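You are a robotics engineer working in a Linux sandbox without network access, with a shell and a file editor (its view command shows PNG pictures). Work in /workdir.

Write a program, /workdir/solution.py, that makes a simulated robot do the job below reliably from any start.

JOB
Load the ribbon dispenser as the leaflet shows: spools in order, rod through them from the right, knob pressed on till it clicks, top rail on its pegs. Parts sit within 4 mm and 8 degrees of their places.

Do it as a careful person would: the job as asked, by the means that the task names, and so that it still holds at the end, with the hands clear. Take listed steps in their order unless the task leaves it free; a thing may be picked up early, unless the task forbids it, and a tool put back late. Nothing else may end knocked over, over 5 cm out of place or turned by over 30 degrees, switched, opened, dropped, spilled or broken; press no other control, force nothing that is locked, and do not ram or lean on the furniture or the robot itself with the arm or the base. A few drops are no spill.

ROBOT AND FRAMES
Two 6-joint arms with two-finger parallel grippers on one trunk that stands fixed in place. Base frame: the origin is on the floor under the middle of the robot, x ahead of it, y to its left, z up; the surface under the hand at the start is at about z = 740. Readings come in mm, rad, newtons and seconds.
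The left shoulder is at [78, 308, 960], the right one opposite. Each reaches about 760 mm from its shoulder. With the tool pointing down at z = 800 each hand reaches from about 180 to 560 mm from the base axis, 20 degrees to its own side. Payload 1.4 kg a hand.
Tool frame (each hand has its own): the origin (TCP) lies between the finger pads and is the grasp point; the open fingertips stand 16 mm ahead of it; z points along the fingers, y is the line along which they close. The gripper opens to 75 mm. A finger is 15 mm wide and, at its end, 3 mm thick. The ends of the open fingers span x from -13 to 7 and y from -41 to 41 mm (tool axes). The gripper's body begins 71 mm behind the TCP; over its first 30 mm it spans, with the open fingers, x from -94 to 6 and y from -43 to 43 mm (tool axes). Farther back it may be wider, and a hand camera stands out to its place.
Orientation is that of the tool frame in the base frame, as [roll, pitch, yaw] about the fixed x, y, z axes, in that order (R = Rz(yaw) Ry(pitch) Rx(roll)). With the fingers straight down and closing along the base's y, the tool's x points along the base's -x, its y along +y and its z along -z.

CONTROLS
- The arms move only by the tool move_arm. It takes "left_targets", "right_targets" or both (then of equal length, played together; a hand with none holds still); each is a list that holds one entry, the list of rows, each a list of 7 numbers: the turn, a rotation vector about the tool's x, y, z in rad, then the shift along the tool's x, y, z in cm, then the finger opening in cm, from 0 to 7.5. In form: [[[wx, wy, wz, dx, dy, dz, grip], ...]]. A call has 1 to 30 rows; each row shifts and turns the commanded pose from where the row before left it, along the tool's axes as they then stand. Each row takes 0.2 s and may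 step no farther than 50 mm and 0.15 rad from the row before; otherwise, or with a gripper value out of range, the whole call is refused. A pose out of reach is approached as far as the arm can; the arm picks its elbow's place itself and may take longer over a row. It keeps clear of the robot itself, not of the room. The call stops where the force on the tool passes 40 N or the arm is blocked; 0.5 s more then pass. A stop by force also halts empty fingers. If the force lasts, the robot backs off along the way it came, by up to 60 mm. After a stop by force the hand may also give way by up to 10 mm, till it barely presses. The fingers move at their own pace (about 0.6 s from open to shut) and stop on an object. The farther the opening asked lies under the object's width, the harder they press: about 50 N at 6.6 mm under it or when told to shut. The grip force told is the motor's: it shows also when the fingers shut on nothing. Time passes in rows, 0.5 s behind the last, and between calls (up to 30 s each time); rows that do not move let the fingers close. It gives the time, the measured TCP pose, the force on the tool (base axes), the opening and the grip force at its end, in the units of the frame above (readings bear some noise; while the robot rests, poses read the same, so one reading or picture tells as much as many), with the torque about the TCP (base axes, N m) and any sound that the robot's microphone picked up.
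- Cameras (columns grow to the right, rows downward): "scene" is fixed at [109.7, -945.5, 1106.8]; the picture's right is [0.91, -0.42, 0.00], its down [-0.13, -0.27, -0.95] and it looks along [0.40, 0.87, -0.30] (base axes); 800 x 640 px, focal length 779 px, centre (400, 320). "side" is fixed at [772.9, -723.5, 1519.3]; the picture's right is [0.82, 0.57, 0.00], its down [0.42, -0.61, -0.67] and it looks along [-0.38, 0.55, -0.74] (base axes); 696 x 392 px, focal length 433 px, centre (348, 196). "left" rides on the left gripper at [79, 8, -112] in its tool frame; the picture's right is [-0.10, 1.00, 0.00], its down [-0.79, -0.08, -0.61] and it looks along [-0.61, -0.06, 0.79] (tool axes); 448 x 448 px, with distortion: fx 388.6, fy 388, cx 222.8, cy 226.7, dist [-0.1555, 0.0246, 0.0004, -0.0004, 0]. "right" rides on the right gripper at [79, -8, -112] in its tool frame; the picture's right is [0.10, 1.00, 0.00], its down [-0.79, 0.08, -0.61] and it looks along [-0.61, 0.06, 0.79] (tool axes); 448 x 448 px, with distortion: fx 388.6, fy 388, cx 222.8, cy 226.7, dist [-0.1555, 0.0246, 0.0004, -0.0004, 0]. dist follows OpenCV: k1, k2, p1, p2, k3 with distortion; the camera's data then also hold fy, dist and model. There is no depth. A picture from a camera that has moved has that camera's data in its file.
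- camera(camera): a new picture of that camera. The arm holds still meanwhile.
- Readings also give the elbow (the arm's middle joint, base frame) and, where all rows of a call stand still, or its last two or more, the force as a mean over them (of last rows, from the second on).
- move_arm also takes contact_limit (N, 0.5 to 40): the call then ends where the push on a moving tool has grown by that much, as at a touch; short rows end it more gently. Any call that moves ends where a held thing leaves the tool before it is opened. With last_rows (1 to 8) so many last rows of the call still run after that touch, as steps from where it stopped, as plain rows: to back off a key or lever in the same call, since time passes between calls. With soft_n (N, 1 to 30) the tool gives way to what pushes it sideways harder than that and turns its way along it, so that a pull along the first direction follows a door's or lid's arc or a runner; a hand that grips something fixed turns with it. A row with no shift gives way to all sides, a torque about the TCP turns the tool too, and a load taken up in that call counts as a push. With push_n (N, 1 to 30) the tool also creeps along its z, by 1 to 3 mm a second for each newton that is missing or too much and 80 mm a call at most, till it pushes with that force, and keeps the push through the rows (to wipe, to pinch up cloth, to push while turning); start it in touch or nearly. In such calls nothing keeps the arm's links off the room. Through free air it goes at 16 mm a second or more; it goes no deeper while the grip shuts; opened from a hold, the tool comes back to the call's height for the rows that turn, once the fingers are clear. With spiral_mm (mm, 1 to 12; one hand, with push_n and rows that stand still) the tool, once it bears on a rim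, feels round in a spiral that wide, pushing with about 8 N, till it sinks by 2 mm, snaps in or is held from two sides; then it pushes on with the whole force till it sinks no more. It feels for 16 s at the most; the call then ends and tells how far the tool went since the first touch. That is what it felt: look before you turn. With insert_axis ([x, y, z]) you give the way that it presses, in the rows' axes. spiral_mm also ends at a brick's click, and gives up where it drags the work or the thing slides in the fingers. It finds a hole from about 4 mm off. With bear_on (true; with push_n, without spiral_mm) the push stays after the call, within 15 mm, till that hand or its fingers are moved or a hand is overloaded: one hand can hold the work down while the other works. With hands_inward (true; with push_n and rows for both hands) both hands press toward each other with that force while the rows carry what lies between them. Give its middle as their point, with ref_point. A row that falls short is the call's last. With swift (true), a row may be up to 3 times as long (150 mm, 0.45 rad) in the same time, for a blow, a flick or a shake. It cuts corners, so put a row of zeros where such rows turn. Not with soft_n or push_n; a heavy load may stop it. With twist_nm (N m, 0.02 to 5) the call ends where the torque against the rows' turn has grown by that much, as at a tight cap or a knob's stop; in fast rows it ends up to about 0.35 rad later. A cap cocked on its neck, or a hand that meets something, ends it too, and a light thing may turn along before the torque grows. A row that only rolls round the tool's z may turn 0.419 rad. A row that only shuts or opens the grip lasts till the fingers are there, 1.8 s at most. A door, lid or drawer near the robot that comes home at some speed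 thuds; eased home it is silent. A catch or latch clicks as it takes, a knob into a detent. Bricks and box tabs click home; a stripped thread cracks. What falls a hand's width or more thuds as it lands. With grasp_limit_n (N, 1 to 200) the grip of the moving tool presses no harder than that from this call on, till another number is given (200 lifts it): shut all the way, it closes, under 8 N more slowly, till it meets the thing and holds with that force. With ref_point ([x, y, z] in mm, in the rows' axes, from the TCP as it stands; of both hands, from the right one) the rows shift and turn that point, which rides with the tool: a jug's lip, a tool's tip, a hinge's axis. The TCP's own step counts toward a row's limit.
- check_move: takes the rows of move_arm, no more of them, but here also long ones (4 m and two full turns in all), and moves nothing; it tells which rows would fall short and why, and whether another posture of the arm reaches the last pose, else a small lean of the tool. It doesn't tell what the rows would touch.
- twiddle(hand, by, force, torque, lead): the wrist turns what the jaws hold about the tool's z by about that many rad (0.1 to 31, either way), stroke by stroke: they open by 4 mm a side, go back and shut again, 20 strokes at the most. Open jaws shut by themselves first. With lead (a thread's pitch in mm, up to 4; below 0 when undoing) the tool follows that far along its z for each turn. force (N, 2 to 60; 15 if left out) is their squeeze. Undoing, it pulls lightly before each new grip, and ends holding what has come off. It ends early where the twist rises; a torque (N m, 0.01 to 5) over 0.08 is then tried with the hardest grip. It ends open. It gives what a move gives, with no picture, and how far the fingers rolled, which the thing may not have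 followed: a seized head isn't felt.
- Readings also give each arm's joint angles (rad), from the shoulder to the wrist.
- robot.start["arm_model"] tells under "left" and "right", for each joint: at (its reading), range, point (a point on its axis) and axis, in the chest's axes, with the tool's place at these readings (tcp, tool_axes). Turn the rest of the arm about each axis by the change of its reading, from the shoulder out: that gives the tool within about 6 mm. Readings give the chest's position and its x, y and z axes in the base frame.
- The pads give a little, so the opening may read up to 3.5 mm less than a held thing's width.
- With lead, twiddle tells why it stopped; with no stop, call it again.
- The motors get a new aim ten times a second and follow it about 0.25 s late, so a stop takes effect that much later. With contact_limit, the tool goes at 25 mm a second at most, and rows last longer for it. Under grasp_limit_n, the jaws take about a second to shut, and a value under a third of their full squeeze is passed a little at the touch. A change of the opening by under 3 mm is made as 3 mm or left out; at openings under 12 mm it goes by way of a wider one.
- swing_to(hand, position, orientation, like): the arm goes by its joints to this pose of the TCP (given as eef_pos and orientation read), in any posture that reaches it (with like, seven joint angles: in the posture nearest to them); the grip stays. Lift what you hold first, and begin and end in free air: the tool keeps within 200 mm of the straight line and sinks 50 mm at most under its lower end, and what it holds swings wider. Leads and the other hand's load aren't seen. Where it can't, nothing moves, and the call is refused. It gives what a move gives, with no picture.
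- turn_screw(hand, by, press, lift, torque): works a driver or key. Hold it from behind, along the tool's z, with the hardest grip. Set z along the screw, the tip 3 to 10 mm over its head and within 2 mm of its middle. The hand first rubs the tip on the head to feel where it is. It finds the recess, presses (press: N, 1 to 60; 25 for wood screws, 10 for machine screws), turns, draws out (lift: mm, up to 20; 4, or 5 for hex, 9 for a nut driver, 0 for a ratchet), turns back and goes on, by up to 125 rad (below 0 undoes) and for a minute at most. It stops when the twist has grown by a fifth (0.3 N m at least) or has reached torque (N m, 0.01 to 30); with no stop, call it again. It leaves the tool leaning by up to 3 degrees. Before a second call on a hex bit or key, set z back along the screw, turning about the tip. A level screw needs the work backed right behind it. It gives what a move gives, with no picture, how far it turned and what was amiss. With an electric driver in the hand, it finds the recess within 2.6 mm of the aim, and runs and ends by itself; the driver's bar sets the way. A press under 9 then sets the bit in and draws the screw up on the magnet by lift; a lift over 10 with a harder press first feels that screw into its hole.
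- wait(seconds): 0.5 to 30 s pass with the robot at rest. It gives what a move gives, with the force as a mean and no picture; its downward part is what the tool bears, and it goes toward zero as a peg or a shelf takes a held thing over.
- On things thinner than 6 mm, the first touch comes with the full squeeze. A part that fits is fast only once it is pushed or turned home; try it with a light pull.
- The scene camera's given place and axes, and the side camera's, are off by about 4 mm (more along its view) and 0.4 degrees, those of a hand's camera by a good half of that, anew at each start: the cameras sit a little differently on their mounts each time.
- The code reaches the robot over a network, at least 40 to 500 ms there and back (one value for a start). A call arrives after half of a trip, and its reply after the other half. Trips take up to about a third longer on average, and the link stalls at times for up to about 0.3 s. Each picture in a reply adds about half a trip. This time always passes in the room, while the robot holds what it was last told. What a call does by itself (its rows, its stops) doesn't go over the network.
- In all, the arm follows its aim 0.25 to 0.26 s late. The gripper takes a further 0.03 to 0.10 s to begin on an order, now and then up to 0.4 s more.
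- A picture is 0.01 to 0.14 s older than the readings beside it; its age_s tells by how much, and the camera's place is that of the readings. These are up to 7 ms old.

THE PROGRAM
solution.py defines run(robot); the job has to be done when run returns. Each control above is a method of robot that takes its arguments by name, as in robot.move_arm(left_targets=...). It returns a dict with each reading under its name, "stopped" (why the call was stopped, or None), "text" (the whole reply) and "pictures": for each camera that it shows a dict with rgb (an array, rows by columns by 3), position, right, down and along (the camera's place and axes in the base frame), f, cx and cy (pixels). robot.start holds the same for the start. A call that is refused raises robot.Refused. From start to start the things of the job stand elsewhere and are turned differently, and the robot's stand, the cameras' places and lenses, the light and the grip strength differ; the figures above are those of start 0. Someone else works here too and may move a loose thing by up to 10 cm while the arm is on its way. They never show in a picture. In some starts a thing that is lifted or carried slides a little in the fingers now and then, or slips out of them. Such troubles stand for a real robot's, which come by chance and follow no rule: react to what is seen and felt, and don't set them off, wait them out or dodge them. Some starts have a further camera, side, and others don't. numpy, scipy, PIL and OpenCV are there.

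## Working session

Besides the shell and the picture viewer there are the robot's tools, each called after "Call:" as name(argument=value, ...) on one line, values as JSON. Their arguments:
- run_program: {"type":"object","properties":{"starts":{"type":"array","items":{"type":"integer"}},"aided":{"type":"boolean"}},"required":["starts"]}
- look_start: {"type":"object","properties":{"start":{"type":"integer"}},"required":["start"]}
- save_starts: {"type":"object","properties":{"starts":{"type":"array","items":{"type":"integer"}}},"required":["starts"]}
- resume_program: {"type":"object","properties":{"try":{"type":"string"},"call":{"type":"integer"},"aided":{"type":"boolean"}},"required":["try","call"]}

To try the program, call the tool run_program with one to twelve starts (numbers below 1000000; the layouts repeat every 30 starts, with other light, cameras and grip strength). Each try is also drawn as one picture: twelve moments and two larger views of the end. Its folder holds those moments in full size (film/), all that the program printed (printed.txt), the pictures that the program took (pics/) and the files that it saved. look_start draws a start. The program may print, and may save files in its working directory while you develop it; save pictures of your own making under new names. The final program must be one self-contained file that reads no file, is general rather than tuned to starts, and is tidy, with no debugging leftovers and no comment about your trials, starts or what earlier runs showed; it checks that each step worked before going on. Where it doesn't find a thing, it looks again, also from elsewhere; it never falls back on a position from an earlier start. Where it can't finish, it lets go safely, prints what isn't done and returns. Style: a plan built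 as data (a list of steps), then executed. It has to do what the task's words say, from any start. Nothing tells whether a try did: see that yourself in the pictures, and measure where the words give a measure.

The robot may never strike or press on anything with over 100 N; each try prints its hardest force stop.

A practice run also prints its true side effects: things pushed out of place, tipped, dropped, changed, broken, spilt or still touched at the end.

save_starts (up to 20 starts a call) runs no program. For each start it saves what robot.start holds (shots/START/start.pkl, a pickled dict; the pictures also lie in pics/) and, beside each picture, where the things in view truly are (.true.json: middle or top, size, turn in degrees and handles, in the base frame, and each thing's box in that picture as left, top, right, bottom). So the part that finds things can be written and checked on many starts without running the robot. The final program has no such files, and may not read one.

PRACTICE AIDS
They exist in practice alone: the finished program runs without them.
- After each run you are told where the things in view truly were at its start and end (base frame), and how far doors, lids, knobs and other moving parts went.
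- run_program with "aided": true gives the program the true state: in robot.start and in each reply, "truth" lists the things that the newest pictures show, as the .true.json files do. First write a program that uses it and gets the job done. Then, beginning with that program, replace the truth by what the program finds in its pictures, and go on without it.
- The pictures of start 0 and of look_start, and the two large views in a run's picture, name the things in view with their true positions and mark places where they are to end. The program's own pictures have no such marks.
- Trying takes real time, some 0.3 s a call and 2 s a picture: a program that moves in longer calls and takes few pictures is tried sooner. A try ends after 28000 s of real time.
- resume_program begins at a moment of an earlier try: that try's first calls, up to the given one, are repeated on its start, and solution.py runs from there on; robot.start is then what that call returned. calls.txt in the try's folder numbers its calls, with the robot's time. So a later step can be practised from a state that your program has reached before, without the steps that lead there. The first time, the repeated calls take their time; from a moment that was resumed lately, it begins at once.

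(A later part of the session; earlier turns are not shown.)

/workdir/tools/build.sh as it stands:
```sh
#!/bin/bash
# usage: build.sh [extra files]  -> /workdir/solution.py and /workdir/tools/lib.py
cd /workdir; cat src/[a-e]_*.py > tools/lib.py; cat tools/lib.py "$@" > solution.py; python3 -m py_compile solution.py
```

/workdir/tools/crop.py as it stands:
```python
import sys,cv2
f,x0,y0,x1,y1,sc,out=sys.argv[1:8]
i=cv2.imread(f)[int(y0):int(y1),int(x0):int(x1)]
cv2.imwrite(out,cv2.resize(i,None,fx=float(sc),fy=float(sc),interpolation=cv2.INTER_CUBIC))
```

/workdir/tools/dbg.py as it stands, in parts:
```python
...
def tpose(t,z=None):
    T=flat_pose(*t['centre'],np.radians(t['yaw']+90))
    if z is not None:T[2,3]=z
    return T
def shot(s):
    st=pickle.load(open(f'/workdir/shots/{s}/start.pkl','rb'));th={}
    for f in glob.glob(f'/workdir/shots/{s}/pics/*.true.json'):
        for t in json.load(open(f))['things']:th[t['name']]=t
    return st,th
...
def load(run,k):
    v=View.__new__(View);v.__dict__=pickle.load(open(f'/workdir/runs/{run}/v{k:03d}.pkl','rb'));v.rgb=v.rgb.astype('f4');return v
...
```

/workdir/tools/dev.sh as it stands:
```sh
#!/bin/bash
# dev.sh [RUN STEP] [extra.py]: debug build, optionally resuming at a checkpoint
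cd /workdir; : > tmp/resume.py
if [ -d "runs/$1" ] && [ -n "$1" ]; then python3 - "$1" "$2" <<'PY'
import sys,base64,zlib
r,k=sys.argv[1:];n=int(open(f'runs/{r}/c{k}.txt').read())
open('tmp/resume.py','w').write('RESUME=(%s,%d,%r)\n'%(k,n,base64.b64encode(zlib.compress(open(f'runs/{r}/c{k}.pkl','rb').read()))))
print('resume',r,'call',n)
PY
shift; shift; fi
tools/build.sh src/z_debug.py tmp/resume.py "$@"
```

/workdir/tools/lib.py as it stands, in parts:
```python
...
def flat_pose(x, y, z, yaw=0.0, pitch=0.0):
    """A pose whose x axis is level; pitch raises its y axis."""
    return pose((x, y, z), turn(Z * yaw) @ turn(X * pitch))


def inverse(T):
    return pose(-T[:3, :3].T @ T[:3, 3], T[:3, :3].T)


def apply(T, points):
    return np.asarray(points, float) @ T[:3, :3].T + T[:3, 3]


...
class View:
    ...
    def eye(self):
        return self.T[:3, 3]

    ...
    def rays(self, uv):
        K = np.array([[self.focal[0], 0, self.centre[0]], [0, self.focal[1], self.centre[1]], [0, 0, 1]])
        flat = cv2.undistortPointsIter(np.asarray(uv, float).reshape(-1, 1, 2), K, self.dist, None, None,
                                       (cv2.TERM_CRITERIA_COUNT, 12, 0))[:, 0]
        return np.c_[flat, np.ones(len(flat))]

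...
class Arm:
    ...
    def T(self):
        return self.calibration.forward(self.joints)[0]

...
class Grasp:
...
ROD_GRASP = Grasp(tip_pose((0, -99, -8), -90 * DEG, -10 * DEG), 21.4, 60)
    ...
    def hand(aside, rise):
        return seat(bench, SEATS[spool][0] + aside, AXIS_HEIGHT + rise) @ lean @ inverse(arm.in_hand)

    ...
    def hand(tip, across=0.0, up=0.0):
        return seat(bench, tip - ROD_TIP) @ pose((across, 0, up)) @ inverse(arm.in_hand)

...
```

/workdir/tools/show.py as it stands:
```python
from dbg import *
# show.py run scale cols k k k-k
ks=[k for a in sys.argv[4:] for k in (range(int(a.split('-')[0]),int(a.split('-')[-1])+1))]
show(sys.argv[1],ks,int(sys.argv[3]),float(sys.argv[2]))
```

```bash
cd /workdir/runs/024_start0; cat log.txt | cut -c1-150
```

```text
266/0 STEP 10 press the knob on real 471
269/710  look 0 left True [-0.6 -0.1  0.1 -0.1  0.  -0. ] creep 0.1 at [-93. 236.  94.] grip 74.90
269/710   fit knob [-0.4 -0.7 -0.   0.  -0.   3.3] sup 0.86 merit 0.83 n 95
269/710  > grip left knob
274/724  look 1 left True [-0.3 -0.3  0.8 -0.  -0.1 -0. ] creep 0.1 at [-94. 211.  29.] grip 49.90
274/724   fit knob [ 0.  -0.5 -0.1 -0.   0.  -0. ] sup 0.76 merit 0.73 n 94
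280/736  look 2 left True [-0.3 -0.6 -0.1  0.   0.  -0. ] creep 0.2 at [-29. 228.  92.] grip 20.80
280/736   fit knob [-0.  -0.2  0.3  0.2  0.  -0. ] sup 0.87 merit 0.78 n 52
280/736   fit dispenser [-0.4  1.7 -0.1 -0.1  0.   0. ] sup 0.82 merit 0.67 n 130
284/745  look 3 left True [ 0.5  0.6  0.2 -0.1 -0.   0.2] creep 0.3 at [-29. 212.  52.] grip 20.80
284/745   fit knob [ 0.1  0.1  0.1 -0.3 -0.  -0.1] sup 0.94 merit 0.89 n 52
284/745   fit dispenser [-0.1  0.1 -0.  -0.1  0.   0.1] sup 0.80 merit 0.49 n 109
286/757 on [ 0.5  95.12 40.5 ] [  1.12 105.05  40.47]
287/761 press 6 [ 1.64 91.89 42.2 ] [  0.06 107.16  41.99] [ 0.   5.  -0.6] [ 0.9 -4.8 -0.3]
288/766 press 12 [ 2.99 90.22 42.95] [ -0.18 108.8   44.16] [1.2 8.9 1. ] [ -1.1 -10.4  -0.1]
289/772   TEXT heard: snap
289/772 press 18 [ 5.07 86.49 44.96] [  1.44 110.78  45.87] [ 2.3 13.7 -1. ] [  0.7 -14.8  -1.7]
290/776 press 0 [ 2.27 92.01 41.19] [  2.11 106.05  41.11] [ 1.8 -1.2 -0.3] [ 1.  -1.  -0.8]
292/780 STEP 11 centre the rod real 570
294/781  look 4 left True [-0.4 -0.6  0.2 -0.   0.  -0.1] creep 0.1 at [-26. 208.  98.] grip 36.70
294/781   fit dispenser [ 2.  -0.8 -0.1 -0.  -0.  -0.2] sup 0.81 merit 0.19 n 140
295/781  scene 5
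295/781   fit knob [ 0.1 -2.1  0.  -0.  -0.  -0.2] sup 0.90 merit 0.85 n 96
295/781 centre -2.15 [-0.34 -3.07 40.89]
298/789  look 6 left True [ 0.3 -0.1  0.1 -0.  -0.   0. ] creep 0.3 at [-26. 208.  98.] grip 36.70
298/789   fit dispenser [ 0.   0.3 -0.1 -0.1 -0.   0. ] sup 0.77 merit 0.41 n 147
299/789  scene 7
299/789   fit knob [ 0.6 -0.1  0.  -0.  -0.  -0.3] sup 0.89 merit 0.85 n 95
299/789 centre -0.11 [ 0.33 -1.62 40.71]
301/794 STEP 12 put the rail on its pegs real 588
306/812  look 8 right True [-0.7 -0.9  0.4  0.  -0.  -0.2] creep 0.1 at [-102. -239.   84.] grip 74.60
306/812   fit rail [-0. -0.  0. -0.  0. -0.] sup 1.00 merit 0.95 n 128
306/812  > grip right rail
310/821  look 9 right True [0.2 0.7 0.2 0.  0.  0.1] creep 0.1 at [-100. -238.   20.] grip 55.60
310/821   fit rail [ 0.   0.6  0.1 -0.1  0.   0. ] sup 0.98 merit 0.90 n 112
314/830  look 10 right True [-0.3  0.3 -0.1  0.1 -0.1  0.1] creep 0.1 at [-23.  77. 116.] grip 27.00
315/830  scene 11
315/830   fit rail [ 0.1 -0.4  0.  -0.1 -0.1 -0. ] sup 0.71 merit 0.62 n 326
315/830   fit dispenser [ 0.2  0.9 -0.1  0.  -0.   0.1] sup 0.97 merit 0.29 n 77
318/837  look 12 right True [-0.  -0.2 -0.   0.   0.   0.1] creep 0.1 at [-23.  77. 105.] grip 27.00
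319/837  scene 13
319/837   fit rail [-0.  -0.2  0.1  0.1  0.1  0. ] sup 0.72 merit 0.67 n 325
319/837   fit dispenser [-0.1  0.1 -0.1  0.  -0.  -0. ] sup 0.95 merit 0.53 n 86
320/843 rail [ -0.13 -85.37  93.42] [-0.33 85.63 93.73]
322/851 rail [ -0.18 -85.47  84.46] [ 0.18 85.53 84.53]
324/852  look 14 right True [ 0.2 -0.2 -0.1 -0.  -0.  -0.1] creep 0.1 at [-24.  77.  93.] grip 27.00
325/852  scene 15
325/852   fit rail [ 0.  -0.1 -1.9  0.7 -0.   0.2] sup 0.73 merit 0.61 n 330
325/852   fit dispenser [ 0.1  0.1 -0.1  0.  -0.   0.1] sup 0.93 merit 0.52 n 86
325/852 rail [  0.05 -85.84  81.46] [ 0.29 85.14 83.61]
326/860 rail [  0.45 -85.75  78.38] [ 0.47 85.25 78.11] [-0.8 -0.8 -0.2]
330/865  look 16 right True [ 0.2 -0.3 -0.2 -0.   0.  -0. ] creep 0.1 at [-22.  77. 135.] grip 43.20
330/865   fit dispenser [ 0.1 -0.1 -0.1 -0.  -0.  -0.1] sup 0.94 merit 0.44 n 127
331/865  scene 17
331/865   fit rail [ 0.4 -0.  -0.  -0.1 -0.2  0.2] sup 0.87 merit 0.79 n 365
331/865 STEP 13 check the whole real 658
335/877  look 18 left True [-0.1 -0.7 -0.6 -0.   0.  -0.1] creep 0.7 at [-54. 176. 163.] grip 74.60
339/886  look 19 right True [ 0.1 -0.1 -0.2  0.   0.1  0.1] creep 0.1 at [-54. -26. 162.] grip 74.90
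341/890  scene 20
341/890   fit dispenser [-0.  -0.2  0.1 -0.  -0.1 -0. ] sup 0.78 merit 0.56 n 736
341/890   fit red spool [ 0.2  0.3 -0.   0.   0.   3.8] sup 0.78 merit 0.32 n 78
341/890 final red spool [ 0.15  0.33 -0.05  0.    0.    3.76]
341/890   fit black spool [ 1.3  1.2  0.  -0.  -0.   1.5] sup 0.84 merit 0.46 n 105
341/890 final black spool [1.3  1.23 0.02 0.   0.   1.53]
341/890   fit pink spool [ 1.5 -1.3 -0.  -0.   0.  -2. ] sup 0.76 merit 0.30 n 129
341/890 final pink spool [ 1.52 -1.26 -0.04  0.    0.   -1.97]
341/890   fit green spool [1.3 0.7 0.  0.  0.  1.4] sup 0.79 merit 0.45 n 127
341/890 final green spool [1.34 0.7  0.04 0.   0.   1.42]
341/890   fit white spool [ 1.2  0.6 -0.  -0.   0.  -2.6] sup 0.69 merit 0.29 n 91
341/890 final white spool [ 1.24  0.6  -0.02  0.    0.   -2.57]
341/890   fit blue spool [-0.4  0.  -0.  -0.   0.  -2.2] sup 0.66 merit 0.44 n 35
341/890 final blue spool [-0.38  0.01 -0.    0.    0.   -2.21]
341/890   fit rod [ 0.9 -0.1 -0.1  0.1  0.  -0.6] sup 0.74 merit 0.45 n 123
341/890 final rod [ 0.92 -0.13 -0.06  0.    0.   -0.64]
341/890   fit knob [-0.1  0.4 -0.   0.   0.   0.8] sup 0.77 merit 0.64 n 99
341/890 final knob [-0.15  0.36 -0.    0.    0.    0.83]
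341/890   fit rail [ 0.3  0.3 -0.1 -0.  -0.   0.2] sup 0.82 merit 0.69 n 555
341/890 final rail [ 0.31  0.26 -0.14  0.    0.    0.24]
341/890 END real 677
```

View /workdir/runs/024_start0/film.png

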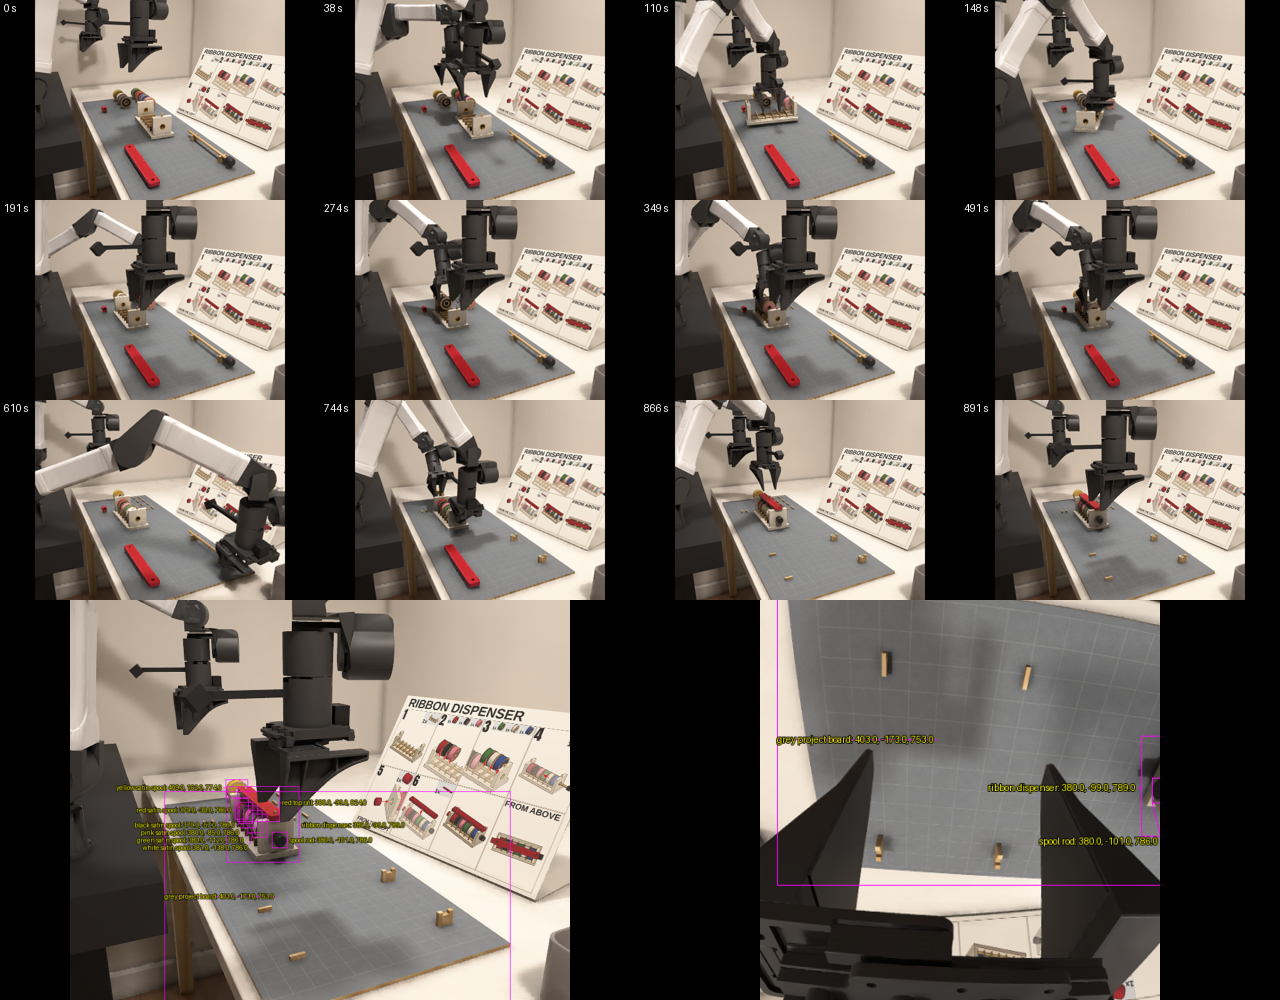

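```bash
cd /workdir/tools
./dev.sh; sed -n 80,140p fake.py; timeout 500 python fake.py 1 2 2>&1 | tail
```

```text
R=None;VERB=False
def f_measure(m,views,guess,*a,**o):
    W=R.world[m]
    if distance(W,guess)>15:return Fit(guess,0,0)
    ax=W[:3,1]*(np.sign(W[:3,1]@guess[:3,1]) if m.turn_span==np.pi else 1)
    return Fit(pose(W[:3,3],turn(np.cross(guess[:3,1],ax))@guess[:3,:3]),1,100,1) if ax@guess[:3,1]>.9 else Fit(guess,0,0)
def f_find(m,views,rests,mid,half,others=()):
    return Fit(R.world[m],1,100,1) if (abs(R.world[m][:2,3]-mid)<half).all() else Fit(np.eye(4),0,0)
def bearings(b):
    b.board=R.B;b.left,b.right=b.arms=[Arm(R,h,R.B) for h in('left','right')];R.arms={a.name:a for a in b.arms}
    for a in b.arms:a.calibration.state[3]=0
_sq=lib.squeeze_together
def sq(b):R.pressing=True;r=_sq(b);R.pressing=False;return r
_att=lib.attempt
def att(b,st):R.step=st.name;return _att(b,st)
lib.measure=f_measure;lib.find=f_find;lib.camera_mount=lambda *a:None;lib.log=lambda *a:VERB and print(*a);lib.U=U;lib.FRICTION=np.zeros(6)
lib.Arm.look=lambda s:V(s.T@s.mount);lib.Bench.scene=lambda s:None;lib.squeeze_together=sq;lib.attempt=att
lib.label_shows=lambda v,D:apply(inverse(R.world[DISPENSER]),v.eye)[0]<0
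lib.hole_shows=lambda v,F:apply(inverse(R.world[KNOB]),F[:3,3])[1]<0
lib.PLAN[0].action=bearings
def trial(n,drop=None,steps=None,setup=None):
    global R
    R=Fake(n);R.pressing=False;R.drop=drop;b=Bench(R);t=time.time()
    if setup:setup(R)
    try:lib.carry_out(b,[lib.PLAN[k] for k in steps] if steps else lib.PLAN)
    except Exception:traceback.print_exc()
    print(n,'t %.0f cpu %.0f'%(R.t,time.time()-t),'fitted',len(R.fitted),'D',R.world[DISPENSER][:2,3].round(),'near %.0f'%R.near,R.nearstep[:12],R.hits or '',flush=True)
    return b
if __name__=='__main__':
    for n in sys.argv[1:]:trial(int(n))
1 t 435 cpu 8 fitted 9 D [-10.  60.] near 60 push the rod 
2 t 404 cpu 6 fitted 9 D [ 5. 15.] near 60 push the rod 
```

Call:
run_program(starts=[32,33,34,35])

```text
start 32: the program ran to its end; ended at 1654 s after 684 calls; force stops 0; side effects: none; picture: runs/025_start32/film.png
truly, at the start (base frame, mm): ribbon dispenser middle [410.0, -116.0, 789.0], turned -84.0 degrees; red satin spool middle [462.0, 178.0, 774.0], turned -51.0 degrees; black satin spool middle [371.0, 124.0, 774.0], turned -50.0 degrees; pink satin spool middle [460.0, 66.0, 774.0], turned -49.0 degrees; green satin spool middle [464.0, 234.0, 774.0], turned -52.0 degrees; white satin spool middle [372.0, 180.0, 774.0], turned -51.0 degrees; blue satin spool middle [461.0, 122.0, 774.0], turned -50.0 degrees; spool rod middle [465.0, -341.0, 766.0], turned 179.0 degrees; red top rail middle [255.0, -336.0, 757.0], turned -91.0 degrees; red end knob middle [270.0, 103.0, 763.0], turned -92.0 degrees; grey project board middle [361.0, -99.0, 753.0], turned -91.0 degrees; yellow satin spool middle [374.0, 236.0, 774.0], turned -52.0 degrees
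truly, at the end (base frame, mm): ribbon dispenser middle [363.0, -103.0, 789.0], turned -91.0 degrees; red satin spool middle [365.0, -35.0, 786.0], turned 179.0 degrees; black satin spool middle [364.0, -62.0, 786.0], turned 179.0 degrees; pink satin spool middle [364.0, -89.0, 786.0], turned 179.0 degrees; green satin spool middle [363.0, -117.0, 786.0], turned -2.0 degrees; white satin spool middle [362.0, -143.0, 786.0], turned 179.0 degrees; blue satin spool middle [361.0, -171.0, 786.0], turned 179.0 degrees; spool rod middle [465.0, -342.0, 766.0], turned 179.0 degrees; red top rail middle [255.0, -337.0, 757.0], turned -91.0 degrees; red end knob middle [271.0, 103.0, 763.0], turned -91.0 degrees; yellow satin spool middle [374.0, 236.0, 774.0], turned 177.0 degrees; grey project board middle [361.0, -99.0, 753.0], turned -91.0 degrees; grey basket middle [614.0, -652.0, 780.0], turned -180.0 degrees; ribbon dispenser leaflet middle [670.0, 79.0, 873.0], turned -87.0 degrees; red t-shirt middle [624.0, -655.0, 776.0], its own corners (two of the hem, then the upper outer ends) [[619.0, -576.0, 745.0], [627.0, -648.0, 745.0], [525.0, -704.0, 745.0], [700.0, -600.0, 745.0]], the middle of its top edge [601.0, -739.0, 749.0], 20% lying open
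94 load the red spool: the red spool stays on top of a divider
181 load the black spool: the black spool doesn't show in the hand
324 load the white spool: the white spool doesn't sit in its place
386 load the blue spool: the dispenser isn't where it was seen
466 load the blue spool: the dispenser isn't where it was seen
553 push the rod through: the fingers don't get round the rod
584 push the rod through: the right hand stopped 30 mm short of its aim
615 push the rod through: the right hand stopped 30 mm short of its aim
646 push the rod through: the right hand stopped 30 mm short of its aim
677 push the rod through: the right hand stopped 30 mm short of its aim
684 Not done: push the rod through; press the knob on; centre the rod; put the rail on its pegs; check the whole

start 33: the program ran to its end; ended at 1258 s after 508 calls; force stops 0; side effects: none; picture: runs/025_start33/film.png
truly, at the start (base frame, mm): ribbon dispenser middle [443.0, -31.0, 789.0], turned -3.0 degrees; red satin spool middle [570.0, 272.0, 774.0], turned -167.0 degrees; black satin spool middle [482.0, 213.0, 774.0], turned -167.0 degrees; pink satin spool middle [574.0, 160.0, 774.0], turned -167.0 degrees; green satin spool middle [568.0, 328.0, 774.0], turned -167.0 degrees; white satin spool middle [480.0, 269.0, 774.0], turned -167.0 degrees; blue satin spool middle [572.0, 216.0, 774.0], turned -167.0 degrees; spool rod middle [604.0, -246.0, 766.0], turned -178.0 degrees; red top rail middle [394.0, -254.0, 757.0], turned -88.0 degrees; red end knob middle [383.0, 186.0, 763.0], turned -87.0 degrees; grey project board middle [485.0, -10.0, 753.0], turned -88.0 degrees; yellow satin spool middle [478.0, 325.0, 774.0], turned -167.0 degrees
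truly, at the end (base frame, mm): ribbon dispenser middle [390.0, -29.0, 789.0], turned -88.0 degrees; red satin spool middle [387.0, 40.0, 786.0], turned -178.0 degrees; black satin spool middle [389.0, 11.0, 786.0], turned 2.0 degrees; pink satin spool middle [389.0, -16.0, 786.0], turned 2.0 degrees; green satin spool middle [390.0, -42.0, 786.0], turned -178.0 degrees; white satin spool middle [391.0, -69.0, 786.0], turned 2.0 degrees; blue satin spool middle [392.0, -96.0, 786.0], turned -178.0 degrees; spool rod middle [390.0, -33.0, 786.0], turned 2.0 degrees; red top rail middle [390.0, -28.0, 824.0], turned -88.0 degrees; red end knob middle [386.0, 75.0, 786.0], turned 2.0 degrees; yellow satin spool middle [478.0, 325.0, 774.0], turned 2.0 degrees
26 turn the dispenser to face the robot: the dispenser isn't where it was seen
69 turn the dispenser to face the robot: stopped in row 15 (right hand): the held thing left the tool; the comman
161 load the red spool: the red spool stays on top of a divider
463 check the whole: the rod doesn't sit in its place
501 check the whole: the rod doesn't sit in its place
508 Not done: check the whole

start 34: the program ran to its end; ended at 967 s after 391 calls; force stops 0; side effects: none; picture: runs/025_start34/film.png
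truly, at the start (base frame, mm): ribbon dispenser middle [441.0, -36.0, 789.0], turned 126.0 degrees; red satin spool middle [476.0, 231.0, 774.0], turned -50.0 degrees; black satin spool middle [387.0, 173.0, 774.0], turned -50.0 degrees; pink satin spool middle [478.0, 119.0, 774.0], turned -49.0 degrees; green satin spool middle [475.0, 287.0, 774.0], turned -51.0 degrees; white satin spool middle [386.0, 229.0, 774.0], turned -50.0 degrees; blue satin spool middle [477.0, 175.0, 774.0], turned -50.0 degrees; spool rod middle [500.0, -288.0, 766.0], turned -179.0 degrees; red top rail middle [290.0, -292.0, 757.0], turned -89.0 degrees; red end knob middle [287.0, 148.0, 763.0], turned -90.0 degrees; grey project board middle [386.0, -50.0, 753.0], turned -89.0 degrees; yellow satin spool middle [385.0, 285.0, 774.0], turned -51.0 degrees
truly, at the end (base frame, mm): ribbon dispenser middle [377.0, -98.0, 789.0], turned -89.0 degrees; red satin spool middle [375.0, -32.0, 786.0], turned -179.0 degrees; black satin spool middle [376.0, -57.0, 786.0], turned -179.0 degrees; pink satin spool middle [377.0, -86.0, 786.0], turned 1.0 degrees; green satin spool middle [377.0, -111.0, 786.0], turned 1.0 degrees; white satin spool middle [361.0, 172.0, 762.0], turned 21.0 degrees; blue satin spool middle [477.0, 175.0, 774.0], turned 4.0 degrees; spool rod middle [500.0, -288.0, 766.0], turned -179.0 degrees; red top rail middle [290.0, -292.0, 757.0], turned -89.0 degrees; red end knob middle [287.0, 148.0, 763.0], turned -90.0 degrees; yellow satin spool middle [385.0, 285.0, 774.0], turned 4.0 degrees; grey basket middle [610.0, -600.0, 780.0], turned 180.0 degrees; red t-shirt middle [619.0, -603.0, 776.0], its own corners (two of the hem, then the upper outer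 ends) [[615.0, -524.0, 745.0], [623.0, -596.0, 745.0], [521.0, -652.0, 745.0], [696.0, -548.0, 745.0]], the middle of its top edge [597.0, -687.0, 749.0], 20% lying open; grey project board middle [386.0, -50.0, 753.0], turned -89.0 degrees
188 load the white spool: stopped in row 7 (left hand): the held thing left the tool; the commanded pose is now th
237 load the white spool: can't find the white spool
286 load the white spool: can't find the white spool
335 load the white spool: can't find the white spool
384 load the white spool: can't find the white spool
391 Not done: load the white spool; load the blue spool; push the rod through; press the knob on; centre the rod; put the ra

start 35: the program ran to its end; ended at 967 s after 375 calls; force stops 0; side effects: none; picture: runs/025_start35/film.png
truly, at the start (base frame, mm): ribbon dispenser middle [461.0, -154.0, 789.0], turned 36.0 degrees; red satin spool middle [483.0, 127.0, 774.0], turned -27.0 degrees; black satin spool middle [393.0, 72.0, 774.0], turned -26.0 degrees; pink satin spool middle [482.0, 15.0, 774.0], turned -26.0 degrees; green satin spool middle [484.0, 183.0, 774.0], turned -27.0 degrees; white satin spool middle [393.0, 128.0, 774.0], turned -27.0 degrees; blue satin spool middle [483.0, 71.0, 774.0], turned -26.0 degrees; spool rod middle [494.0, -392.0, 766.0], turned 180.0 degrees; red top rail middle [284.0, -390.0, 757.0], turned -90.0 degrees; red end knob middle [293.0, 50.0, 763.0], turned -92.0 degrees; yellow satin spool middle [394.0, 184.0, 774.0], turned -27.0 degrees; grey project board middle [386.0, -151.0, 753.0], turned -90.0 degrees; ribbon dispenser leaflet middle [714.0, -42.0, 873.0], turned -88.0 degrees
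truly, at the end (base frame, mm): ribbon dispenser middle [362.0, -93.0, 789.0], turned -90.0 degrees; red satin spool middle [362.0, -27.0, 786.0], turned 0.0 degrees; black satin spool middle [362.0, -53.0, 786.0], turned 0.0 degrees; pink satin spool middle [362.0, -80.0, 786.0], turned 0.0 degrees; green satin spool middle [362.0, -107.0, 786.0], turned 0.0 degrees; white satin spool middle [361.0, -134.0, 786.0], turned 0.0 degrees; blue satin spool middle [361.0, -162.0, 786.0], turned 180.0 degrees; spool rod middle [494.0, -392.0, 766.0], turned 180.0 degrees; red top rail middle [284.0, -390.0, 757.0], turned -90.0 degrees; red end knob middle [293.0, 50.0, 763.0], turned -93.0 degrees; yellow satin spool middle [394.0, 184.0, 774.0], turned -3.0 degrees; grey project board middle [386.0, -151.0, 753.0], turned -90.0 degrees
244 push the rod through: the fingers don't get round the rod
275 push the rod through: the right hand stopped 24 mm short of its aim
306 push the rod through: the right hand stopped 26 mm short of its aim
337 push the rod through: the right hand stopped 26 mm short of its aim
368 push the rod through: the right hand stopped 26 mm short of its aim
375 Not done: push the rod through; press the knob on; centre the rod; put the rail on its pegs; check the whole
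```

```bash
cd /workdir/runs/025_start35; awk '/STEP 9/{f=1} f' log.txt | grep -v "FIND\|fit \(red\|black\|pink\|green\|white\|blue\|yellow\|knob\|rail\)" | head -34 | cut -c1-150; awk '$1>=226 && $1<=246' ease.txt | cut -c1-170;  awk '$1>=226 && $1<=246' moves.txt | cut -c1-120; awk '$1>=268 && $1<=276' moves.txt | cut -c1-120; grep "END" log.txt
```

```text
218/606 STEP 9 push the rod through real 616
222/619  look 44 right True [ 0.5 -1.4 -0.4 -0.2 -0.1 -0.1] creep 0.6 at [  96. -345.   93.] grip 72.70
222/619   fit rod [ 0.3 -0.1 -0.   0.  -0.  -0.1] sup 0.78 merit 0.70 n 86
222/619  > grip right rod
230/644  look 45 right True [ 1.1  1.1  0.8  0.  -0.1  0.2] creep 0.5 at [ 113. -344.   38.] grip 49.70
230/644   fit rod [-0.1 -0.  -0.   0.  -0.   0. ] sup 0.74 merit 0.67 n 84
237/667  look 46 right True [ 0.2  0.3  0.4 -0.  -0.1  0. ] creep 0.1 at [ 114. -344.   37.] grip 49.70
237/667   fit rod [ 0. -0. -0.  0. -0. -0.] sup 0.75 merit 0.67 n 83
244/690  look 47 right True [ 0.3 -0.4  0.5 -0.  -0.   0. ] creep 0.5 at [ 114. -344.   37.] grip 49.70
244/690   fit rod [ 0.1 -0.  -0.   0.  -0.  -0.1] sup 0.73 merit 0.66 n 84
244/690 SAY push the rod through: the fingers don't get round the rod
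244/690  > recover push the rod through
244/690  > free_hands
254/713  look 48 left True [ 0.1  0.4  0.1  0.   0.  -0. ] creep 0.4 at [-70. 386. 157.] grip 75.00
256/715  look 49 right True [-0.4 -0.2  0.1  0.1  0.  -0. ] creep 0.1 at [-141. -314.  141.] grip 74.80
259/722  look 50 left True [ 0.  -1.   0.  -0.1 -0.  -0.1] creep 0.7 at [  6. 299. 156.] grip 75.00
261/723  look 51 right True [-0.5 -0.   0.   0.   0.2 -0. ] creep 0.1 at [   0. -295.  133.] grip 74.80
264/730  look 52 left True [-0.  -0.1  0.3  0.  -0.1 -0. ] creep 0.1 at [ 50. 258. 157.] grip 75.00
266/732  look 53 right True [ 0.7 -0.2 -0.  -0.  -0.2 -0. ] creep 0.0 at [  44. -253.  130.] grip 74.80
269/737  look 54 left True [ 0.5  0.4  0.1 -0.   0.1  0.1] creep 0.1 at [ -1. 112. 159.] grip 75.00
271/739  look 55 right True [ 0.4  0.1  0.3  0.1 -0.1 -0.1] creep 0.2 at [  -9. -109.  136.] grip 74.80
272/739  scene 56
272/739   fit dispenser [-0.2  0.4 -0.2  0.   0.   0.1] sup 0.86 merit 0.59 n 1615
272/739   fit rod [-0.3  0.1 -0.  -0.   0.   0.1] sup 0.90 merit 0.75 n 627
275/757 SAY push the rod through: the right hand stopped 24 mm short of its aim
275/757  > recover push the rod through
275/757  > free_hands
285/778  look 57 left True [ 0.1  0.3 -0.  -0.   0.  -0.1] creep 0.2 at [-68. 386. 158.] grip 75.00
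287/780  look 58 right True [-0.1 -0.3  0.2  0.1 -0.  -0. ] creep 0.0 at [-141. -313.  139.] grip 74.80
290/787  look 59 left True [-0.3 -0.1 -0.   0.1  0.   0. ] creep 0.2 at [  3. 300. 156.] grip 75.00
292/789  look 60 right True [-0.4 -0.1  0.2 -0.   0.1 -0. ] creep 0.0 at [  -2. -296.  134.] grip 74.80
295/796  look 61 left True [ 0.3  0.6  0.1  0.  -0.   0. ] creep 0.1 at [ 51. 257. 156.] grip 75.00
297/798  look 62 right True [ 0.2 -0.3 -0.1 -0.  -0.1  0. ] creep 0.1 at [  44. -253.  131.] grip 74.80
300/802  look 63 left True [-0.1  0.2 -0.4  0.2 -0.1  0. ] creep 0.2 at [  0. 110. 155.] grip 75.00
226 right (6.0, 2.8) {} [ 4.  -3.2  9.9 -0.8 -1.  -0.1] q [-0.   -0.85 -0.87  0.42  0.21  0.09] bias [-0.08  0.34  0.19 -0.02 -0.32  0.08]
227 right (6.0, 2.8) {} [ 3.2 -3.1  9.2 -1.1 -0.8  0.2] q [ 0.06 -1.06 -0.34  0.09  0.52 -0.07] bias [-0.08  0.54  0.39 -0.19 -0.4   0.04]
228 right (6.0, 2.8) {} [ 2.3 -3.4  9.1 -0.8 -0.7 -0. ] q [-0.08 -0.94 -0.47  0.38  0.35 -0.03] bias [-0.11  0.74  0.53 -0.23 -0.6   0.07]
231 right (6.0, 2.8) {} [ 3.5 -2.2  9.4 -0.9 -1.1  0. ] q [ 0.08 -1.49  0.49 -0.46  0.23  0.07] bias [-0.08  0.94  0.72 -0.38 -0.74  0.08]
232 right (6.0, 2.8) {} [ 3.4 -2.3  9.5 -0.8 -1.2 -0. ] q [ 0.02 -1.55  0.61 -0.56  0.08  0.02] bias [-0.11  1.14  0.52 -0.19 -0.83  0.05]
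233 right (6.0, 2.8) {} [ 3.5 -1.6 10.1 -0.3 -0.9 -0.1] q [-0.01 -0.77 -0.9   0.73 -0.22  0.02] bias [-0.11  1.34  0.32  0.01 -0.86  0.05]
234 right (6.0, 2.8) {} [ 3.7 -2.5  9.  -0.9 -0.6 -0. ] q [ 0.12 -0.64 -1.09  0.67  0.43  0.18] bias [-0.11  1.54  0.52 -0.19 -0.77  0.04]
235 right (6.0, 2.8) {} [ 3.9 -2.6  9.  -1.  -1.1  0.1] q [ 0.08 -1.22  0.04 -0.29  0.28 -0.02] bias [-0.16  1.74  0.72 -0.39 -0.94 -0.03]
238 right (6.0, 2.8) {} [ 4.2 -2.2  9.6 -0.7 -1.   0.1] q [ 0.08 -0.86 -0.74  0.32  0.1  -0.02] bias [-0.19  1.94  0.71 -0.28 -1.06 -0.02]
239 right (6.0, 2.8) {} [ 4.2 -2.4  9.4 -0.7 -0.9 -0.1] q [ 0.07 -0.64 -1.12  0.61  0.16  0.18] bias [-0.22  2.14  0.91 -0.41 -1.1  -0.02]
240 right (6.0, 2.8) {} [ 4.  -2.7  8.9 -1.1 -1.2  0. ] q [ 0.1  -1.51  0.61 -0.77  0.33  0.06] bias [-0.25  2.34  1.11 -0.61 -1.16 -0.09]
241 right (6.0, 2.8) {} [ 3.6 -2.4  9.1 -0.8 -1.1  0.1] q [ 0.05 -1.2   0.02 -0.18  0.17 -0.03] bias [-0.29  2.54  0.91 -0.41 -1.29 -0.11]
242 right (6.0, 2.8) {} [ 3.9 -1.5  9.2 -0.8 -1.1  0.1] q [ 0.15 -1.3   0.2  -0.28  0.16  0.08] bias [-0.31  2.74  0.9  -0.33 -1.36 -0.1 ]
226 right 17 [ 4.2 -2.9  9.9 -0.9 -1.   0. ] F [ 6.2 -3.3  5.3]
227 right 17 [ 3.2 -3.3  9.1 -1.1 -0.8  0.1] F [ 2.7 -1.4  6.1]
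228 right 17 [ 2.4 -3.1  9.1 -0.8 -0.7  0. ] F [-6.2  4.7  5. ]
231 right 17 [ 3.4 -2.2  9.6 -1.  -1.1  0.1] F [-3.2  3.4  6.2]
232 right 17 [ 3.5 -2.2  9.6 -0.8 -1.2 -0. ] F [-3.4  3.4  5.6]
233 right 17 [ 3.5 -1.6 10.  -0.3 -0.9 -0. ] F [-3.2  2.4  5.8]
234 right 17 [ 3.5 -2.6  9.  -0.9 -0.6 -0. ] F [-3.9  4.3  5.9]
235 right 17 [ 3.9 -2.6  9.1 -1.  -1.1  0.1] F [-1.1  1.2  6.8]
238 right 17 [ 4.3 -2.1  9.4 -0.8 -1.   0.1] F [-2.8  4.2  7.2]
239 right 17 [ 4.3 -2.4  9.2 -0.7 -0.9 -0.1] F [2.3 0.1 9.4]
240 right 17 [ 4.  -2.7  9.1 -1.1 -1.2 -0. ] F [-0.2  0.3 10.6]
241 right 17 [ 3.7 -2.3  9.  -0.9 -1.1  0.1] F [-3.1  3.   8.6]
242 right 17 [ 3.7 -1.9  9.3 -0.8 -1.1  0.1] F [-2.7  2.   8.7]
273 left 20 [-1.2  0.5  1.1  0.  -0.1  0.1] F [-2.  -0.1 -0.7]
275 right 38 [ -7.4   5.5 -22.4   2.8   2.2  -0.3] F [-2.   1.5 -0.7]
375/967 END real 873
```

View /workdir/runs/025_start35/film.png

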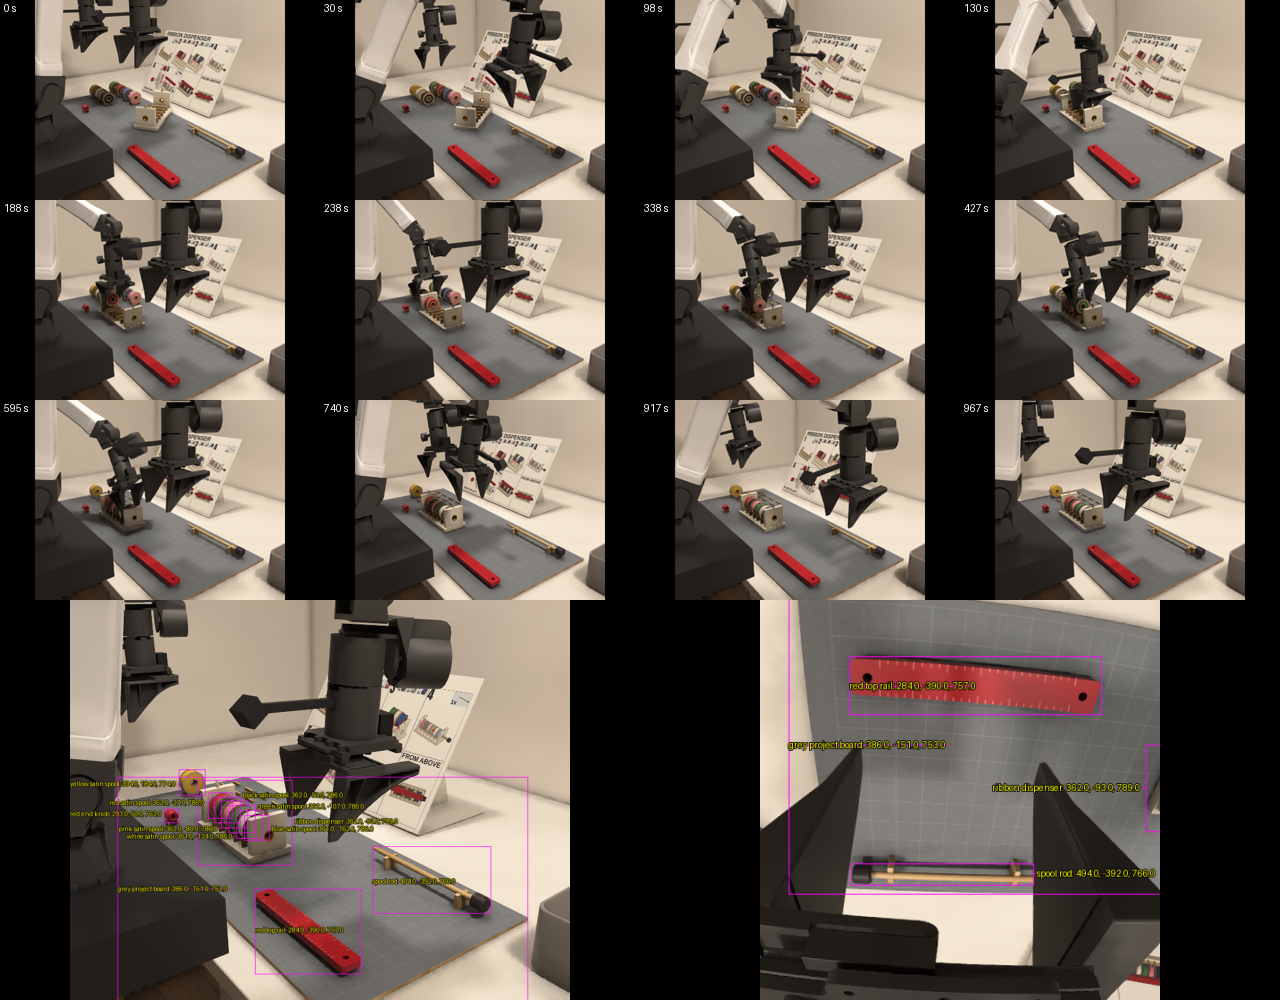

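```bash
cd /workdir/tools; cat > ../tmp/b1.py <<'E'
import sys;sys.path.insert(0,'/workdir/tools')
from dbg import *
names=set()
for s in range(30):
    st,th=shot(s);B=tpose(th['grey project board'],746)
    o=[]
    for n,t in th.items():
        if not any(w in n for w in('spool','knob','rail','dispenser','board','shirt')) or 'leaflet' in n:
            o.append('%s %s %s yaw %.0f'%(n[-8:],apply(inverse(B),t['centre']).round(),t.get('size'),t.get('yaw',0)-th['grey project board']['yaw']))
    print(s,B[:2,3],*o)
E
python ../tmp/b1.py; python show.py 025_start35 1.2 3 44 45 49
```

```text
0 [ 403. -173.]  leaflet [329. -86. 127.] [420.0, 193.0, 265.0] yaw 12
1 [ 376. -144.]  leaflet [331. -24. 127.] [420.0, 193.0, 265.0] yaw -9
2 [361. -99.]  leaflet [306. 183. 127.] [420.0, 193.0, 265.0] yaw 4
3 [485. -10.]
4 [386. -50.]
5 [ 386. -151.]  leaflet [328. 109. 127.] [420.0, 193.0, 265.0] yaw 2
6 [388. -53.]  leaflet [310. 122. 127.] [420.0, 193.0, 265.0] yaw 1
7 [ 438. -144.]
8 [491. -27.]
9 [ 428. -209.]
10 [412. -41.]
11 [433. -15.]
12 [475. -47.]
13 [ 448. -185.]
14 [375. -56.]
15 [384. -10.]  leaflet [337.  57. 127.] [420.0, 193.0, 265.0] yaw 10
16 [ 408. -194.]
17 [377. -23.]  leaflet [312. 101. 127.] [420.0, 193.0, 265.0] yaw 2
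18 [ 377. -115.]  leaflet [294.   9. 127.] [420.0, 193.0, 265.0] yaw 4
19 [ 380. -105.]  leaflet [305.  65. 127.] [420.0, 193.0, 265.0] yaw -3
20 [ 380. -152.]  leaflet [322. -28. 127.] [420.0, 193.0, 265.0] yaw -6
21 [472.  -9.]
22 [ 391. -132.]
23 [312. -49.]  leaflet [304.  17. 127.] [420.0, 193.0, 265.0] yaw -3
24 [478. -38.]
25 [ 380. -122.]  leaflet [315.  18. 127.] [420.0, 193.0, 265.0] yaw -3
26 [365. -83.]  leaflet [357. -12. 127.] [420.0, 193.0, 265.0] yaw -5
27 [ 377. -129.]
28 [386. -59.]  leaflet [302. -48. 127.] [420.0, 193.0, 265.0] yaw 0
29 [426. -63.]
```

View /workdir/tmp/a.png

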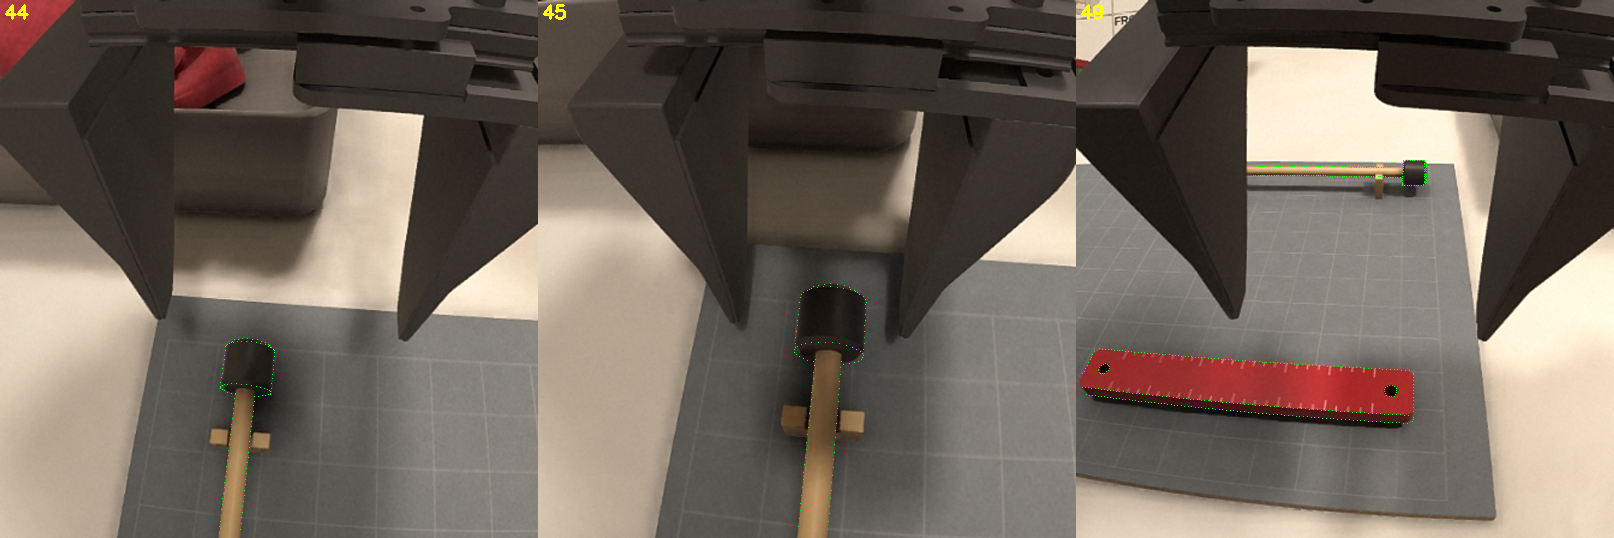

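```bash
cd /workdir/tools; cat > ../tmp/b2.py <<'E'
import sys;sys.path.insert(0,'/workdir/tools')
from dbg import *
v=load('025_start35',44)
def hit(v,u,w,z,sc=1.2):
    uv=np.array([[447-u/sc,447-w/sc]]);r=v.rays(uv)[0]@v.T[:3,:3].T;return v.eye+r*(z-v.eye[2])/r[2]
for u,w in((20,203),(200,211),(310,213)):print('foot',hit(v,u,w,-6))
for u,w in((180,108),(260,110),(325,112)):
    for z in (60,70,74,80,90):print('rim',hit(v,u,w,z))
print(v.hand[:3,3]); G=flat_pose(110,-240,19.9)@ROD_GRASP.T
print(apply(G,[(-94,0,-71),(-94,0,-101),(-60,0,-41)]))
E
python ../tmp/b2.py; grep -l basket ../shots/*/pics/*.true.json ../runs/*/*.json ../start0/pics/*.json 2>/dev/null | head; ls ../runs/025_start35/film; python crop.py ../runs/025_start35/film/11_967s.png 400 200 800 640 2 ../tmp/a.png
```

```text
foot [ 264.51 -434.61   -6.  ]
foot [ 149.83 -435.62   -6.  ]
foot [  86.52 -438.98   -6.  ]
rim [ 152.28 -449.67   60.  ]
rim [ 148.4  -439.18   70.  ]
rim [ 146.85 -434.98   74.  ]
rim [ 144.53 -428.68   80.  ]
rim [ 140.65 -418.19   90.  ]
rim [ 114.06 -450.34   60.  ]
rim [ 112.64 -439.81   70.  ]
rim [ 112.08 -435.59   74.  ]
rim [ 111.23 -429.27   80.  ]
rim [ 109.82 -418.74   90.  ]
rim [  83.69 -451.33   60.  ]
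rim [  84.23 -440.74   70.  ]
rim [  84.45 -436.5    74.  ]
rim [  84.77 -430.14   80.  ]
rim [  85.32 -419.54   90.  ]
[  95.83 -344.57   93.33]
[[ 110.   -447.07   81.19]
 [ 110.   -452.28  110.73]
 [ 110.   -408.38   57.55]]
00_0s.png
01_30s.png
02_98s.png
03_130s.png
04_188s.png
05_238s.png
06_338s.png
07_427s.png
08_595s.png
09_740s.png
10_917s.png
11_967s.png
```

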